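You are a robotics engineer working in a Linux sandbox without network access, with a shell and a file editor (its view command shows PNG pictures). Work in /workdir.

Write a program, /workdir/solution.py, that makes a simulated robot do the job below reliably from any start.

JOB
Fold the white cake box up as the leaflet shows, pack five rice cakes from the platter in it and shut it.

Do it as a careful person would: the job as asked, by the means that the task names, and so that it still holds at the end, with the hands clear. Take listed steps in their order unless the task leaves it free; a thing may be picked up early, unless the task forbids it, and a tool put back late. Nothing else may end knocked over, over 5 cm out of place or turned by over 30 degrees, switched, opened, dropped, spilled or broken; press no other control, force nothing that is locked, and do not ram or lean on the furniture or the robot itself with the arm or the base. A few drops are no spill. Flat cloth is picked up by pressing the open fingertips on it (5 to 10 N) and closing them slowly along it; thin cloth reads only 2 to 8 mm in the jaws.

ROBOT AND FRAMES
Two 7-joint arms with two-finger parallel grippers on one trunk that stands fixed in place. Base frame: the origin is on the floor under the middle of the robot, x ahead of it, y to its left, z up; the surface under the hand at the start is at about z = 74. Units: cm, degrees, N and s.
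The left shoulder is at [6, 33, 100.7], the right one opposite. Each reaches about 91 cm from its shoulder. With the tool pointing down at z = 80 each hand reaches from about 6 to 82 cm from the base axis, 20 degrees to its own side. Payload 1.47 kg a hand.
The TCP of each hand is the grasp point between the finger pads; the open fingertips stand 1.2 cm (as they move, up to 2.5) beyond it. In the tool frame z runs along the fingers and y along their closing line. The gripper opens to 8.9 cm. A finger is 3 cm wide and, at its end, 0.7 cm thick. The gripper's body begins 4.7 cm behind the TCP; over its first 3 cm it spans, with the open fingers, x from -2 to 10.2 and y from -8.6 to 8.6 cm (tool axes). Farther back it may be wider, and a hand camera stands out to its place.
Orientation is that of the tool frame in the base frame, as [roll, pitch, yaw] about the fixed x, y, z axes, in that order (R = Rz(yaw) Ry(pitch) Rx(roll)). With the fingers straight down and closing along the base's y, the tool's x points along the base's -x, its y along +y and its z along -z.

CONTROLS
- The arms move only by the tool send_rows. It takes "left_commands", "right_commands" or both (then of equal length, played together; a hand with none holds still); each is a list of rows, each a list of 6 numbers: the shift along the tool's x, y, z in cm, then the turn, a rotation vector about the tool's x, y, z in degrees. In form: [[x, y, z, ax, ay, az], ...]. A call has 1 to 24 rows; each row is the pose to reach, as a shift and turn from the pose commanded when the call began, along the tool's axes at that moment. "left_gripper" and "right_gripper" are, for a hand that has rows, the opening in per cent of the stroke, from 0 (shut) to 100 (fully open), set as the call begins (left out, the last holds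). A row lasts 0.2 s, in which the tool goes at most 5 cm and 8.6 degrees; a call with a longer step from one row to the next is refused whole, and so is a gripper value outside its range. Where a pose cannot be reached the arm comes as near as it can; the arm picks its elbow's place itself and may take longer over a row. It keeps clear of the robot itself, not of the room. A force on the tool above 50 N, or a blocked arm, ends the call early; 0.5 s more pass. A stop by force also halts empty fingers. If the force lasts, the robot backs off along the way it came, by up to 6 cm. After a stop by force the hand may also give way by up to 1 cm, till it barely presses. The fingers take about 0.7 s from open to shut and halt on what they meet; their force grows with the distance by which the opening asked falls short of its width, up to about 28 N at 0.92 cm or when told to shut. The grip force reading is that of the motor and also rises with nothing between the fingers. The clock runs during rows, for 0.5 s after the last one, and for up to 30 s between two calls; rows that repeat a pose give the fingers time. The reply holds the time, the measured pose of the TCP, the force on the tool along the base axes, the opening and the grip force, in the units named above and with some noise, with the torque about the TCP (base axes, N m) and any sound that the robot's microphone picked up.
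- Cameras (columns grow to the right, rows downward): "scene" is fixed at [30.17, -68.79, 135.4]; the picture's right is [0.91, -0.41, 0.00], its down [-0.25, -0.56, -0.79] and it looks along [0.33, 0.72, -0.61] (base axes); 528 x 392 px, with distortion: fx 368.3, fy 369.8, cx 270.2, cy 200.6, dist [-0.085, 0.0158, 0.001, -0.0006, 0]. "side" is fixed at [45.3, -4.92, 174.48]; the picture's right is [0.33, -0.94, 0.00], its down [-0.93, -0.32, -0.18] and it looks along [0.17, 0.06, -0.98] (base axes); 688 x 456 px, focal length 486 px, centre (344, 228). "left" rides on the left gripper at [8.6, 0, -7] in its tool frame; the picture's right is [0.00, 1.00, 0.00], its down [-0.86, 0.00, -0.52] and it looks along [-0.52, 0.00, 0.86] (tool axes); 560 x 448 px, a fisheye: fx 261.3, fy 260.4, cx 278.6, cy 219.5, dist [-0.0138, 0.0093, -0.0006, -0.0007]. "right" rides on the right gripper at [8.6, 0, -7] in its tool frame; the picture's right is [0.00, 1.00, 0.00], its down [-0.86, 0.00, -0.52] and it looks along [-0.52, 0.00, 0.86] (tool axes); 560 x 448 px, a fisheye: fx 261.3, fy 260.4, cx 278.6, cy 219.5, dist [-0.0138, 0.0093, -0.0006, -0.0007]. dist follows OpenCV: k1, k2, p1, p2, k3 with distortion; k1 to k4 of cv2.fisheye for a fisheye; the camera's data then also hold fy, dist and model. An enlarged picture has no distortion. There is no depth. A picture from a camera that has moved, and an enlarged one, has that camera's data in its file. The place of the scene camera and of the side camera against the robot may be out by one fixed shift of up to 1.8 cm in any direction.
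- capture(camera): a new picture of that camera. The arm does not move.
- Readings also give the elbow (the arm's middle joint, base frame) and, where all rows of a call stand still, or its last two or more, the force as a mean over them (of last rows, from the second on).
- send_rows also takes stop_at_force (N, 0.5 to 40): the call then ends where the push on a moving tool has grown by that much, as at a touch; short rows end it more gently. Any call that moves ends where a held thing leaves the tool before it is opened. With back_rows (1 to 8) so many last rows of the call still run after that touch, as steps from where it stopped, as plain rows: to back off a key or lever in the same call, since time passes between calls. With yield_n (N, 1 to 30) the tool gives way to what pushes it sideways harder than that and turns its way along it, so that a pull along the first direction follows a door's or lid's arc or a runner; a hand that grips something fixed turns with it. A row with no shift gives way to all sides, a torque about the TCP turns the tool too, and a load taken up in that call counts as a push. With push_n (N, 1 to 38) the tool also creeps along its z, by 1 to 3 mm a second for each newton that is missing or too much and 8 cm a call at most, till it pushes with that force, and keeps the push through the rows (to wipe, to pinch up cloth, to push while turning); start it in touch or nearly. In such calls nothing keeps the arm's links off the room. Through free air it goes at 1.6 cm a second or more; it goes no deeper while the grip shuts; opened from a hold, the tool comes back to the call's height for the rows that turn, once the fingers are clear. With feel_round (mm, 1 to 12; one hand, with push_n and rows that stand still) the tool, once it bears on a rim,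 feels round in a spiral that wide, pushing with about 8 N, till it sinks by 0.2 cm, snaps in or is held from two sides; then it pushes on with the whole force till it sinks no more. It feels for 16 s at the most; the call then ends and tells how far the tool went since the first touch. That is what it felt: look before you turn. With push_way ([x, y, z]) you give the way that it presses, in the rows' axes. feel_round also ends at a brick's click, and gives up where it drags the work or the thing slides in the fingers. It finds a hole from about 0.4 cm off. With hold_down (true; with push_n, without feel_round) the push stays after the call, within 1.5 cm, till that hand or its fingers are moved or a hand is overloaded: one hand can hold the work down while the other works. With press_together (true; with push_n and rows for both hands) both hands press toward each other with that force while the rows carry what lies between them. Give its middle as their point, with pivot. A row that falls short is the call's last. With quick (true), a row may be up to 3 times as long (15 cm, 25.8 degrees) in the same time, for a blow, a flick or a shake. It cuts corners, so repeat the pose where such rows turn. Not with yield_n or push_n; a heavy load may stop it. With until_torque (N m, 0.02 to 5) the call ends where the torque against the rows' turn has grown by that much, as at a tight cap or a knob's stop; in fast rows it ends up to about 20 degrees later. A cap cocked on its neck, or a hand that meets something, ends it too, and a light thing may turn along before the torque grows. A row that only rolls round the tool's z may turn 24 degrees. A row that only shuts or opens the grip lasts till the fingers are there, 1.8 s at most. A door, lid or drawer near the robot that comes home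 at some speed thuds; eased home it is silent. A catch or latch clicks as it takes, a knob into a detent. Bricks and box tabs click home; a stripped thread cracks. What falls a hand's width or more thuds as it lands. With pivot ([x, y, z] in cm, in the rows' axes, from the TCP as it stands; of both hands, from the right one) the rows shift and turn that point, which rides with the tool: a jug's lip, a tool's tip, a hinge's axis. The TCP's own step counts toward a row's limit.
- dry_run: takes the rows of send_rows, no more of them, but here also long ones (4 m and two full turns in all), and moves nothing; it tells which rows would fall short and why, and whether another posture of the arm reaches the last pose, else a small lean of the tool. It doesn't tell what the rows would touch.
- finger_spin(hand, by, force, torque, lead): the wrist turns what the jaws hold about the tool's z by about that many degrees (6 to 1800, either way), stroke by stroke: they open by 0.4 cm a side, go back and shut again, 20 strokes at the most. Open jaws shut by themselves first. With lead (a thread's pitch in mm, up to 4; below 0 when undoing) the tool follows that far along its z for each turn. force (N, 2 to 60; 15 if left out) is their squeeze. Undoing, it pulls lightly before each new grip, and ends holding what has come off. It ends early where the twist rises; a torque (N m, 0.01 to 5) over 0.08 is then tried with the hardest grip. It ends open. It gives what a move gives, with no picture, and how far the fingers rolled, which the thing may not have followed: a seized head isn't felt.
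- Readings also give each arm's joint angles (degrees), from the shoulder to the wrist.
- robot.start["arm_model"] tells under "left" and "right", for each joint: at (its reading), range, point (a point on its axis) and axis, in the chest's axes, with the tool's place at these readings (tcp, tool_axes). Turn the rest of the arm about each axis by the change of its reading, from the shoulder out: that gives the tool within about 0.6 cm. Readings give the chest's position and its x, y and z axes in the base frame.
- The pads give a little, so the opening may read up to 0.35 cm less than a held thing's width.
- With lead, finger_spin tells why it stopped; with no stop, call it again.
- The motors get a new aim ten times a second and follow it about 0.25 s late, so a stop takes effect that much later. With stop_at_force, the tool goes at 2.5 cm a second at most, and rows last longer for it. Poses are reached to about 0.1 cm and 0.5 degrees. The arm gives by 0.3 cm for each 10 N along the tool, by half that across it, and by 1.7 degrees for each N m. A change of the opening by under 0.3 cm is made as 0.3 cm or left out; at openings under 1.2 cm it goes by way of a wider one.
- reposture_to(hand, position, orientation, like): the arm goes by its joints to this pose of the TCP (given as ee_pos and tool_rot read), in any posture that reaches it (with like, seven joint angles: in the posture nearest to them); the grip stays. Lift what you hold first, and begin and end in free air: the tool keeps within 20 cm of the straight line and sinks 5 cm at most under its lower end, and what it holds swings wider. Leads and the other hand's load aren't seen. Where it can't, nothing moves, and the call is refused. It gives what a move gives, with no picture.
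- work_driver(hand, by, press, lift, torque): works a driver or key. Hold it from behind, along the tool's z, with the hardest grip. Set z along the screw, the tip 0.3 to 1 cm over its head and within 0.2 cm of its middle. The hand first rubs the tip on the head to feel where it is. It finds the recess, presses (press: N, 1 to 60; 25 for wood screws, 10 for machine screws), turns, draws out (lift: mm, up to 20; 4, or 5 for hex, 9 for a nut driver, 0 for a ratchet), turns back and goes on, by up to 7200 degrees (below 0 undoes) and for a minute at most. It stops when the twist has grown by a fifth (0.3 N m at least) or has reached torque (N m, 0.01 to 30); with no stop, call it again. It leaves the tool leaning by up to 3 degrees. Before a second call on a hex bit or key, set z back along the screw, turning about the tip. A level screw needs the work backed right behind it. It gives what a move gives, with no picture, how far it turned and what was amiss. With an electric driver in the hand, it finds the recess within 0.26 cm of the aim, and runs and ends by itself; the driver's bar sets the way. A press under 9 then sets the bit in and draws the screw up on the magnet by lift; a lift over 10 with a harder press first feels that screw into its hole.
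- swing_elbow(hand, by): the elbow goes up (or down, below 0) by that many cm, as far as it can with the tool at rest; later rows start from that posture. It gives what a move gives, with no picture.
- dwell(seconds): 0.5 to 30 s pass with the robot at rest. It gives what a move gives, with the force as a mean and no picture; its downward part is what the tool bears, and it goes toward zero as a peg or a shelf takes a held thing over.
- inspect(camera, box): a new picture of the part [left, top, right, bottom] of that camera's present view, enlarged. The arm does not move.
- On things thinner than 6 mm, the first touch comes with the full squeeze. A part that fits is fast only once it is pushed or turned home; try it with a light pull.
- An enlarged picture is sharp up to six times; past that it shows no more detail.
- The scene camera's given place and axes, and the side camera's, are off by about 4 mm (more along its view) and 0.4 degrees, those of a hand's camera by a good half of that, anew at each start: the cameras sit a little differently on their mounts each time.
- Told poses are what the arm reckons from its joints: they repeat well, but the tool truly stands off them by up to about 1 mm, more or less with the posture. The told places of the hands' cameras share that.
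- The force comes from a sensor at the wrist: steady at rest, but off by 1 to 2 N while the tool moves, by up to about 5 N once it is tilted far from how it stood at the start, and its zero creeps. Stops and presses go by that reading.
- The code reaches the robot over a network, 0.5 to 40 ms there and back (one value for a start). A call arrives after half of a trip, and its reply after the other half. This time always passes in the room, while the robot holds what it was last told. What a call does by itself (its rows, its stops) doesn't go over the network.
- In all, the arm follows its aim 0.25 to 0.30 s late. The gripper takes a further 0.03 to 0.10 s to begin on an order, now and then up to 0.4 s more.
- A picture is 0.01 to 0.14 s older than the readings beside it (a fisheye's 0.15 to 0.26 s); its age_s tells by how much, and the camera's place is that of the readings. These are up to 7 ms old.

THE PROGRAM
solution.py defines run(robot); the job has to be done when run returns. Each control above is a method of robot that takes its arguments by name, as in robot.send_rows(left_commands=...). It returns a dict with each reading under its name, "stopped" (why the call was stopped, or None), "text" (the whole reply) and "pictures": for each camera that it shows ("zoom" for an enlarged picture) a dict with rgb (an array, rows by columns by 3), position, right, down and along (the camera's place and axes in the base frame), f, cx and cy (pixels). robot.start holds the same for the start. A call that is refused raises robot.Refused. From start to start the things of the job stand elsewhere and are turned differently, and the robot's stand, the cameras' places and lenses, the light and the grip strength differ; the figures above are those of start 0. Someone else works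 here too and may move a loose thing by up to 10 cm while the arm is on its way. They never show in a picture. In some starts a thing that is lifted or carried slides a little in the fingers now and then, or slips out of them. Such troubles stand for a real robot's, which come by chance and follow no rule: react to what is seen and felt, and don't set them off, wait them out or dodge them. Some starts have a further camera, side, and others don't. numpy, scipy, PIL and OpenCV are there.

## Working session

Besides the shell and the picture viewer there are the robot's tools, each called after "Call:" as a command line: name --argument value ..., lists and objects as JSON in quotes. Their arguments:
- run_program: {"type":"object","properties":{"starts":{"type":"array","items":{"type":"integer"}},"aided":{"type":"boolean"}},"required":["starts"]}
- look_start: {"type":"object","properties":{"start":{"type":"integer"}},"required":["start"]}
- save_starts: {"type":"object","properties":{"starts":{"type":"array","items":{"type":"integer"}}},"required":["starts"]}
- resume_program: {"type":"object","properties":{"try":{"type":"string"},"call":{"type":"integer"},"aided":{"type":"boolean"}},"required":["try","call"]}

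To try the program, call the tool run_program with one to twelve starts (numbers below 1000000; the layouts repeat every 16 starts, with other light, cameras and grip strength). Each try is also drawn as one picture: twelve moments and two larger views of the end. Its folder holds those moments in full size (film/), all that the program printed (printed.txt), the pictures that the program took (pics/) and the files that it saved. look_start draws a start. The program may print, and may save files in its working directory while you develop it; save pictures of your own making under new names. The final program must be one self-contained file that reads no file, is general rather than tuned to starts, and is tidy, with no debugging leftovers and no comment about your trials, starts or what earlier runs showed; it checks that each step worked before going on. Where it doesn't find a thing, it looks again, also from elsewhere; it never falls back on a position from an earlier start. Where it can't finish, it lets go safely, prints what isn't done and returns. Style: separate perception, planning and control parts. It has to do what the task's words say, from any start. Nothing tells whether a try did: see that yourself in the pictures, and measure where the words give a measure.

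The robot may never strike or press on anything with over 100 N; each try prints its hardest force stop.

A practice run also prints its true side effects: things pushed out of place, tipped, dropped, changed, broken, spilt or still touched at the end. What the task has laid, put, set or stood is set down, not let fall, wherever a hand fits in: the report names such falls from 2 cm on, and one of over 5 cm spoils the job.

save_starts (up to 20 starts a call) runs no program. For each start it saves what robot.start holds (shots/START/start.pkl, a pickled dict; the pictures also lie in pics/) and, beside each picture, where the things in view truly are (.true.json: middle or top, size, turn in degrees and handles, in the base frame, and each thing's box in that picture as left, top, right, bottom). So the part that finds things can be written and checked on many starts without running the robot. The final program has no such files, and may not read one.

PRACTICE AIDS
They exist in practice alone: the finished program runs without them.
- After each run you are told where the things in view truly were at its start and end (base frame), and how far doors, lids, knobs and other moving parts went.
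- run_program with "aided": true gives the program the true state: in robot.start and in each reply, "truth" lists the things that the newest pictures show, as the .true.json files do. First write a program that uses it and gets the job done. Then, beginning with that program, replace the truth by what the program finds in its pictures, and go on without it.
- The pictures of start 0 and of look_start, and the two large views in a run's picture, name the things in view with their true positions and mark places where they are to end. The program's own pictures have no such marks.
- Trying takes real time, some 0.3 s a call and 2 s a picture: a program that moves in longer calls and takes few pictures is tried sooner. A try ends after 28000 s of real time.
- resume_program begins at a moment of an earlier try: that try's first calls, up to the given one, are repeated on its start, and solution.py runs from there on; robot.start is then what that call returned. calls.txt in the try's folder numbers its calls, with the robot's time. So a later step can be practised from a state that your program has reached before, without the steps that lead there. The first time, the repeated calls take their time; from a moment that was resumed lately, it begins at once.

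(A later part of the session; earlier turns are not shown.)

View /workdir/start0/pics/000_side.png

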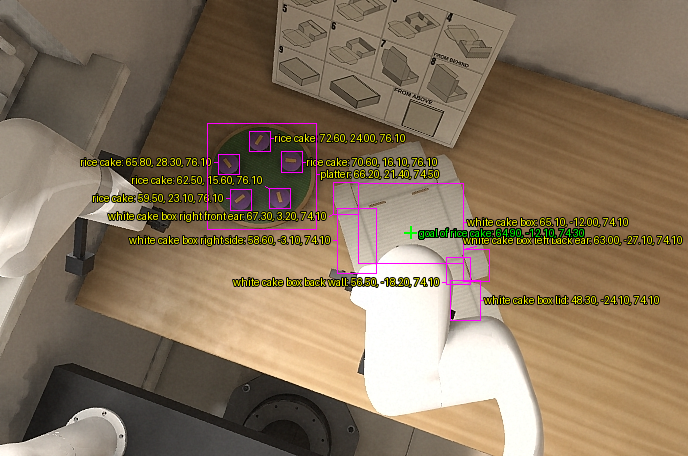

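```bash
cd /workdir; ls pics; ls runs/002_start0 runs/002_start0/pics runs/003_start0/pics | head -60; cat runs/041*/printed.txt | cut -c1-200; cat runs/040*/printed.txt | cut -c1-200;  cat runs/034*/printed.txt runs/035*/printed.txt | cut -c1-200
```

```text
leaf.png
m.png
sheet_right.png
sheet_scene.png
sheet_side.png
runs/002_start0:
calls.txt
film
film.png
pics
printed.txt
solution.py

runs/002_start0/pics:
000_left.json
000_left.png
000_right.json
000_right.png
000_scene.json
000_scene.png
000_side.json
000_side.png
001_zoom.json
001_zoom.png
002_zoom.json
002_zoom.png
003_zoom.json
003_zoom.png
004_zoom.json
004_zoom.png
005_zoom.json
005_zoom.png
006_zoom.json
006_zoom.png
007_zoom.json
007_zoom.png

runs/003_start0/pics:
000_left.json
000_left.png
000_right.json
000_right.png
000_scene.json
000_scene.png
000_side.json
000_side.png
002_right.json
002_right.png
003_zoom.json
003_zoom.png
004_zoom.json
004_zoom.png
005_zoom.json
005_zoom.png
006_zoom.json
006_zoom.png
007_zoom.json
007_zoom.png
008_zoom.json
008_zoom.png
009_zoom.json
009_zoom.png
wall top=80 inner wall=99 front wall=90 box [46.8, -3.1, 74.1] -180.0 tilt 0
[10] up [-0.2  0.8  0.4] lid flap=66 back wall=17 lid=9 left lid wing=89 right lid wing=90 box [46.9, -3.1, 74.1] -180.0 tilt 0
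[12] 45 [-0.2  1.   1.9] lid flap=66 back wall=90 lid=44 left lid wing=89 right lid wing=90 box [46.9, -3.1, 74.1] -180.0 tilt 0
[18] 22 [0.  0.1 2.3] lid flap=66 back wall=90 lid=65 left lid wing=89 right lid wing=90 box [46.9, -2.4, 74.1] -180.0 tilt 0
[21] tuck [-0.4 -2.6  0.5] lid flap=102 back wall=85 lid=72 left lid wing=89 right lid wing=90 box [46.9, -2.7, 74.1] -180.0 tilt 0
[24] (20, 18, 16) [-0.4 -2.6 -0.1] lid flap=104 back wall=86 lid=77 left lid wing=89 right lid wing=90 box [46.9, -2.8, 74.1] -180.0 tilt 0
[24]  r tcp [0.   5.39 7.07] F [-0.4  1.3  2.1] T [-0.02 -0.02  0.  ] w 8.0 0.4
[26] (14, 12.5) [-0.1 -2.4 -0.5] lid flap=104 back wall=86 lid=80 left lid wing=89 right lid wing=90 box [46.9, -2.9, 74.1] -180.0 tilt 0
[26]  r tcp [0.05 5.21 6.9 ] F [0.4 1.1 2.5] T [-0.03 -0.01  0.02] w 8.0 0.5
[28] in [-0.3  0.6  1.8] lid flap=93 back wall=88 lid=79 left lid wing=89 right lid wing=89 box [46.9, -2.9, 74.1] -180.0 tilt 0
[30] down [-0.2  0.3  2.8] lid flap=89 back wall=90 lid=92 left lid wing=89 right lid wing=89 box [46.9, -2.9, 74.1] -180.0 tilt 0
[34] free [-0.3  0.   0.4] lid flap=88 back wall=89 lid=92 left lid wing=89 right lid wing=89 box [46.9, -2.9, 74.1] -180.0 tilt 0
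37 wall top=82 inner wall=97 front wall=89 left side=89 right side=89 lid flap=88 right back ear=90 left back ear=90 back wall=89 left front ear=90 lid=92 left lid wing=89 right lid wing=89 right fron
plan 1.6 left -1 (27, 135, 150)
[8] over [0.4 0.2 3.7] right lid wing=150 box [46.9, -3.2, 74.2] -180.0 tilt 0
[10] rest [-0.4 -0.3  0.2] right lid wing=90 box [46.9, -3.2, 74.2] -180.0 tilt 0
plan 2.3 right 1 (27, 315, 0)
[20] over [-2.3  1.7  3.2] left lid wing=149 box [46.9, -3.4, 74.2] -180.0 tilt 0
[22] rest [-0.5  0.2  0.4] left lid wing=89 box [46.9, -3.4, 74.2] -180.0 tilt 0
  >> 32 heard: click, click
[34] lifted [ 0.8  0.7 -0.2] lid flap=45 right lid wing=90 lid=11 back wall=-0 left lid wing=89 box [46.9, -3.1, 74.3] -180.0 tilt 1
[40] rest [-0.2  0.   0.2] lid flap=65 right lid wing=90 lid=-1 back wall=-0 left lid wing=89 box [46.8, -3.1, 74.2] -180.0 tilt 0
40
plan 2.0 left -1 (27, 135, 120)
  push 13.5 N give 1.44 shift -0.84 [-0.7  0.1]
[22] rest [-0.7 -0.1  0. ] right lid wing=20 box [46.8, -1.5, 74.2] -180.0 tilt 0
  !28 left hand out of reach, approached as far as the arm can: row 9 (row 9: the arm is stretched; short by 0.5 cm and 6.0 degrees)
Traceback (most recent call last):
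  File "solution.py", line 351, in run
    for s in(1,-1): crease(b,SIDE[s]+' lid wing',A(s*8.25,22,0),X*s,3.9,(-s*4.5,22),135)
                    ~~~~~~^^^^^^^^^^^^^^^^^^^^^^^^^^^^^^^^^^^^^^^^^^^^^^^^^^^^^^^^^^^^^^
  File "solution.py", line 344, in crease
    b.go(turn=4,**{h:[about(b,g,c,ax,a) for a in np.linspace(0,top-90,13)[1:]]}); wait(b,9); b.pic(h); show(b,h,'over',nm)
    ~~~~^^^^^^^^^^^^^^^^^^^^^^^^^^^^^^^^^^^^^^^^^^^^^^^^^^^^^^^^^^^^^^^^^^^^^^^^
  File "solution.py", line 52, in go
    if not ok and not ('stop_at_force' in kw and not short): raise Fail(s.s['stopped'] or 'short')
                                                             ^^^^^^^^^^^^^^^^^^^^^^^^^^^^^^^^^^^^^
<run_path>.Fail: short
plan 0.5 right 1 (27, 270, 210)
  push 13.7 N give 0.93 shift -0.58 [-0.5  0.2]
[22] rest [-0.3 -0.3  0.1] right lid wing=17 box [46.8, -2.1, 74.2] -180.0 tilt 0
[31] over [-0.8  0.4  1. ] right lid wing=134 box [46.5, -2.1, 74.2] 180.0 tilt 0
[34] rest [-0.3 -0.2  0.2] right lid wing=79 box [46.6, -2.1, 74.1] 180.0 tilt 0
plan 3.2 right 1 (27, 0, 0)
  push 14.0 N give 1.06 shift -0.14 [0.1 0.2]
[48] rest [-0.4  0.1  0.5] left lid wing=16 box [46.6, -2.6, 74.2] 180.0 tilt 0
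  !52 left hand out of reach, approached as far as the arm can: row 2 (row 2: the arm would meet the other arm; short by 2.0 cm and 0.0 degrees)
Traceback (most recent call last):
  File "solution.py", line 351, in run
    for s in(1,-1): crease(b,SIDE[s]+' lid wing',A(s*8.25,22,0),X*s,3.9,(-s*4.5,22),135)
                    ~~~~~~^^^^^^^^^^^^^^^^^^^^^^^^^^^^^^^^^^^^^^^^^^^^^^^^^^^^^^^^^^^^^^
  File "solution.py", line 343, in crease
    b.go(**{o:[(b.cmd[o][0]+Z*12,b.cmd[o][1])]}); b.sync(o); park(b,o); c=hinge+Z*.15
                                                             ~~~~^^^^^
  File "solution.py", line 271, in park
    travel(b,z=22,**{h:(A(48,18,96) if h=='left' else A(42,-48,96),down(-40 if h=='left' else 20))})
    ~~~~~~^^^^^^^^^^^^^^^^^^^^^^^^^^^^^^^^^^^^^^^^^^^^^^^^^^^^^^^^^^^^^^^^^^^^^^^^^^^^^^^^^^^^^^^^^^
  File "solution.py", line 152, in travel
    b.go(**ups)
    ~~~~^^^^^^^
  File "solution.py", line 52, in go
    if not ok and not ('stop_at_force' in kw and not short): raise Fail(s.s['stopped'] or 'short')
                                                             ^^^^^^^^^^^^^^^^^^^^^^^^^^^^^^^^^^^^^
<run_path>.Fail: short
```

View /workdir/pics/leaf.png

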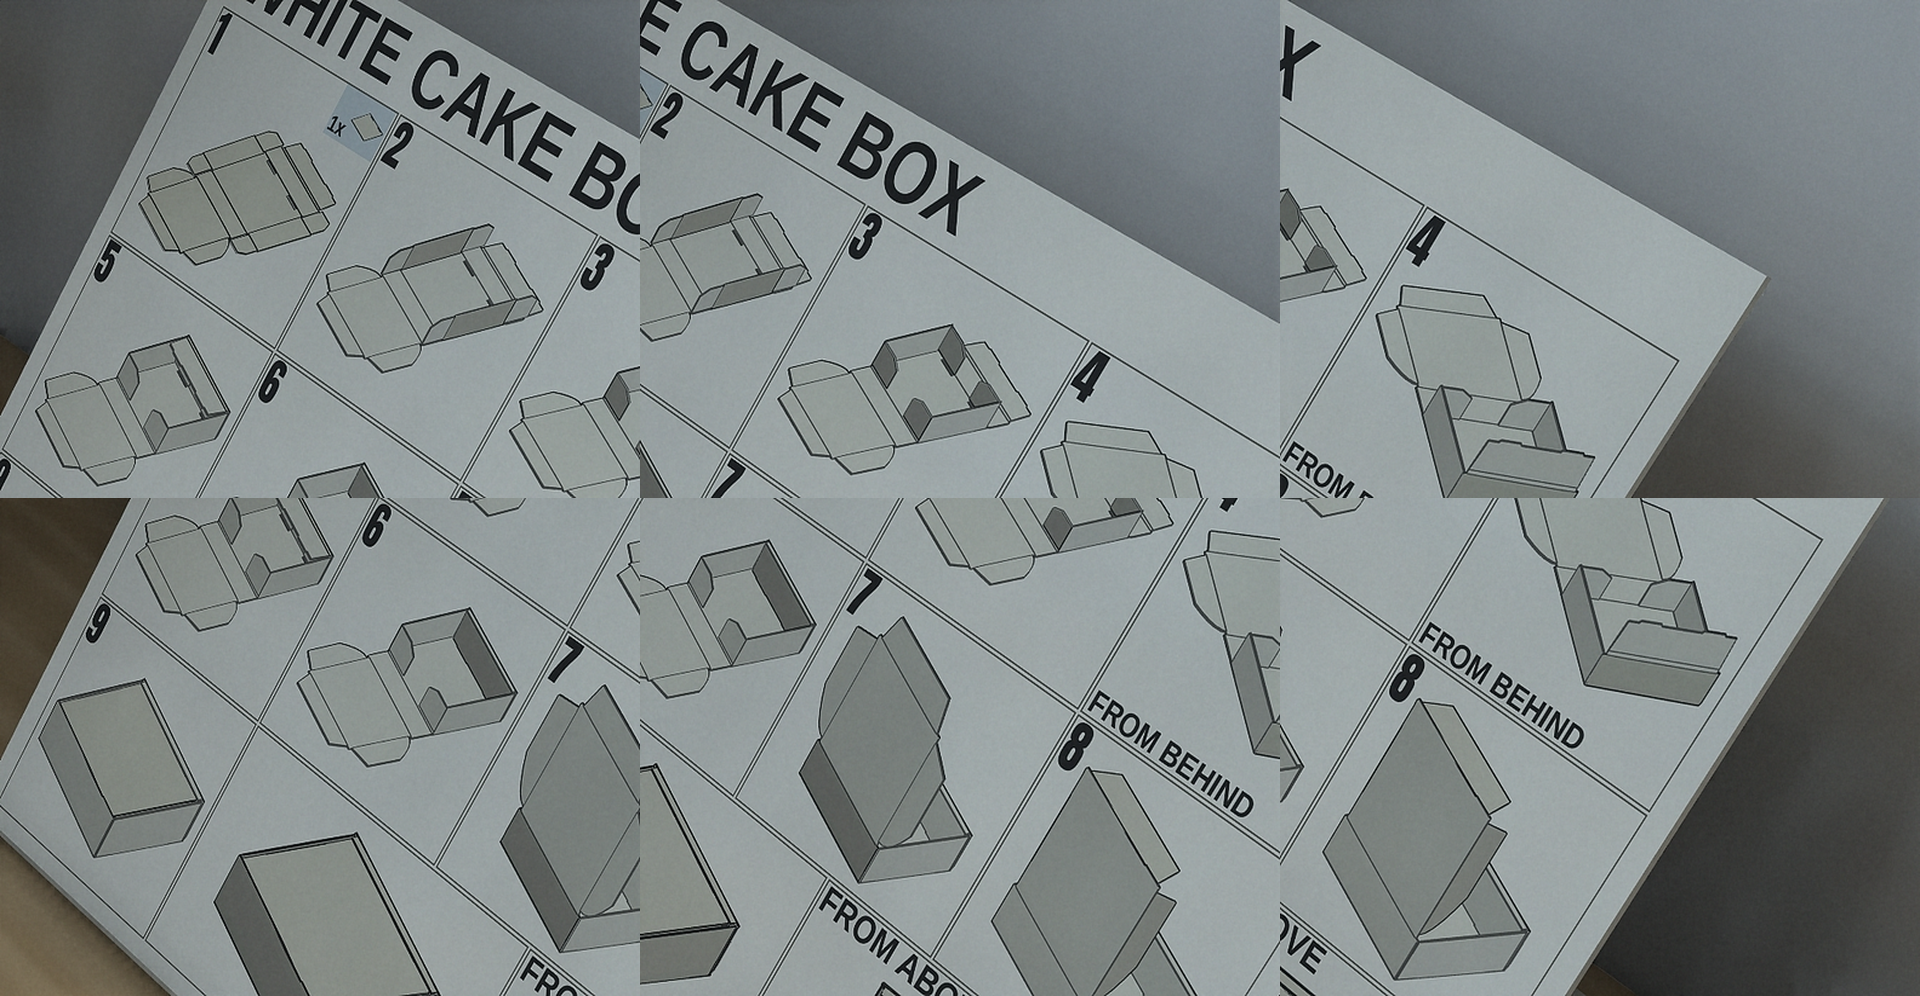

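```bash
cd /workdir; tail -32 runs/040*/solution.py | cut -c1-260; cat runs/041*/calls.txt | cut -c1-150 | tail -12; cat runs/038*/printed.txt | cut -c1-200; cat runs/037*/printed.txt | cut -c1-200
```

```text
    if angles(b)[nm]<7: raise Fail('lift')
    b.go(step=.45,**{h:[Q(d*k,z*k) for d,z in((3.7,.2),(3.4,.8),(2.9,1.6),(2.2,2.2),(1.2,2.3),(.15,1.8))]})
    g=b.tip(hinge+Z*1.5,cam(ax*e),0); b.go(step=.8,grip={h:0},**{h:[g]*3})
    retreat(b,o); park(b,o); c=hinge+Z*.15
    b.go(turn=4,**{h:[about(b,g,c,ax,a) for a in np.linspace(0,top-90,13)[1:]]}); wait(b,9); b.pic(h); show(b,h,'over',nm)
    b.go(turn=6,**{h:[about(b,g,c,ax,a) for a in np.linspace(top-90,top*.6-92,11)[1:]]})
    b.go(grip={h:3},**{h:[b.cmd[h]]*2}); b.pic(h); show(b,h,'rest',nm); b.A[nm]=angles(b)[nm]; b.boxframe()

def retreat(b,h):
    p,R=b.cmd[h]; b.go(**{h:[(p+Z*1.5,R),(p+Z*2-R[:,2]*7,R)]}); b.sync(h)
LD=('back wall','lid','lid flap','left lid wing','right lid wing')
def bend(b,nm,hinge,out,rho,spot,top):
    opts=[]; ax=np.cross(out,Z)
    pt=lambda a:hinge+Z*.15+rho*(cs(a)[0]*out+cs(a)[1]*Z)+.15*(cs(a)[1]*out-cs(a)[0]*Z)
    for h in OTHER:
        for e in(1,-1):
            P=padpose(b,out,ax*e,2.5,4.5); opts.append((h,[(*P(pt(a)),2.5) for a in(60,110,150)],e))
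    h,e,hp=pick_holder(b,opts,spot); o=OTHER[h]; P=padpose(b,out,ax*e,2.5,4.5)
    travel(b,grip={h:2.5,o:0},**{h:P(pt(60)),o:hp}); press(b,o,20); b.pic(h); b.boxframe()
    b.go(step=.5,**{h:[P(pt(a)) for a in np.linspace(70,top,10)]}); wait(b,9); b.pic(h); show(b,h,'over',nm)
    b.go(step=1,**{h:[P(pt(a)) for a in np.linspace(top,70,6)]}); b.pic(h); show(b,h,'rest',nm); b.A[nm]=angles(b)[nm]; retreat(b,o)
def run(robot):
    b=Bot(robot); b.A=dict(DONE,**{'lid flap':79,'left lid wing':79,'right lid wing':79}); b.pic('scene'); b.boxframe(); h,o='right','left'
    for s in(1,-1): bend(b,SIDE[s]+' lid wing',A(s*8.25,22,0),X*s,3,(-s*4.5,22),155)
    park(b,'left'); b.pic(h); b.boxframe()
    g=b.tip(A(0,28.25,1.6),cam(-X)); f=b.tip(A(0,-7.82,2.2),cam(-X))
    travel(b,grip={h:3,o:3},right=g,left=f); b.go(grip={h:0,o:0},right=[g]*4,left=[f]*4)
    c=A(0,8.15,.15); e=A(0,28.25,.15)
    up=lambda a:about(b,about(b,g,e,X,-10-a*.6),c,X,a)
    b.go(step=1.2,right=[up(a) for a in range(5,56,5)]); wait(b,6); b.pic(h); show(b,h,'lifted',*LD)
    b.go(step=1.2,right=[up(a) for a in range(50,29,-5)]); b.go(grip={h:3},right=[b.cmd[h]]*2); retreat(b,h); b.pic(h); b.shot(c=(0,8,6),rad=22); show(b,h,'rest',*LD)
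    print(b.n)
374 693.0 s capture
375 696.0 s send_rows
376 696.0 s capture
377 697.6 s send_rows
378 697.6 s capture
379 708.1 s dwell
380 709.5 s send_rows
381 709.5 s capture
382 709.5 s capture
383 712.7 s send_rows
384 733.2 s dwell
385 733.2 s inspect
[array([51.6, 15.8, 76.1]), array([47.1, 22.6, 76.1]), array([52.2, 28.9, 76.1]), array([59.8, 26.1, 76.1]), array([59.4, 18. , 76.1])] [54.  22.3 74.5]
0 ask 5 5.04 0.0
0 ask 4.6 4.64 0.1
0 ask 4.3 4.32 0.0
  up 4.32 0.1 [0.2 0.1 0.1] []
1 ask 4.7 4.72 0.3
1 ask 4.35 4.32 0.0
  up 4.32 0.0 [ 0.   0.1 -0.1] []
2 ask 4.7 4.72 0.0
2 ask 4.2 4.24 0.3
  up 4.24 0.1 [ 0.5  0.1 -0.2] [([52.2, 28.9, 82.7], [4.4, 4.4, 2.2])]
3 ask 4.7 4.72 0.2
3 ask 4.1 4.04 1.2
  up 4.04 1.5 [-0.1  0.5 -0.2] [([59.7, 25.9, 82.7], [4.4, 4.4, 2.2])]
4 ask 4.7 4.72 0.1
4 ask 4.0 4.0 1.8
  up 4.0 1.0 [ 0.   0.3 -0.1] [([59.2, 18.1, 82.7], [4.4, 4.4, 2.2])]
[[51.7, 15.8, 76.1], [51.5, -0.1, 75.4], [42.3, -0.2, 75.4], [46.7, -3.1, 75.4], [46.9, 22.6, 76.1]] 61
[8] flap [ 5.   2.3 14.8] lid flap=156 lid=0 right lid wing=79 left lid wing=79 back wall=-0 box [47.0, -3.3, 74.2] -180.0 tilt 0
[9] rest [-0.1  0.   0.3] lid flap=94 lid=0 right lid wing=79 left lid wing=79 back wall=-0 box [47.0, -3.3, 74.2] -180.0 tilt 0
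  !14 heard: click, click
[17] lifted [0.  1.3 0.6] lid flap=67 lid=13 right lid wing=79 left lid wing=79 back wall=-0 box [46.9, -3.3, 74.2] -180.0 tilt 0
[21] rest [-0.3  0.1  0.2] lid flap=81 lid=-1 right lid wing=79 left lid wing=79 back wall=-0 box [46.9, -3.3, 74.2] 180.0 tilt 0
[24] up [-0.2  1.   0. ] lid flap=81 lid=10 right lid wing=79 left lid wing=79 back wall=-0 box [46.9, -3.3, 74.3] 180.0 tilt 1
[26] 110 [-0.3  1.4  0.5] lid flap=81 lid=18 right lid wing=79 left lid wing=79 back wall=-0 box [46.8, -3.3, 74.3] 180.0 tilt 1
[31] 130 [-0.1  0.9  0.9] lid flap=81 lid=9 right lid wing=79 left lid wing=79 back wall=-0 box [46.3, 3.1, 75.1] 175.0 tilt 7
[33] 145 [-0.1  1.4  2.1] lid flap=81 lid=26 right lid wing=79 left lid wing=79 back wall=90 box [46.2, 3.2, 74.9] 174.0 tilt 5
[37] 155 [0.5 1.4 1.3] lid flap=81 lid=41 right lid wing=79 left lid wing=79 back wall=90 box [46.1, 3.8, 74.4] 173.0 tilt 2
[39] 163 [ 6.9 11.  24.3] lid flap=81 lid=42 right lid wing=79 left lid wing=78 back wall=91 box [46.5, 4.3, 74.1] 172.0 tilt 0
  !40 stopped in row 3 (right hand): the force on the tool passed its limit at 57 N (the readings are from after the stop); the commanded pose is now the measured one
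Traceback (most recent call last):
  File "solution.py", line 373, in run
    b.go(step=.7,right=[L(a)]); b.pic(h); show(b,h,a,*LD)
    ~~~~^^^^^^^^^^^^^^^^^^^^^^
  File "solution.py", line 52, in go
    if not ok and not ('stop_at_force' in kw and not short): raise Fail(s.s['stopped'] or 'short')
                                                             ^^^^^^^^^^^^^^^^^^^^^^^^^^^^^^^^^^^^^
<run_path>.Fail: stopped in row 3 (right hand): the force on the tool passed its limit at 57 N (the readings are from after the stop); the commanded pose is now the measured one
```

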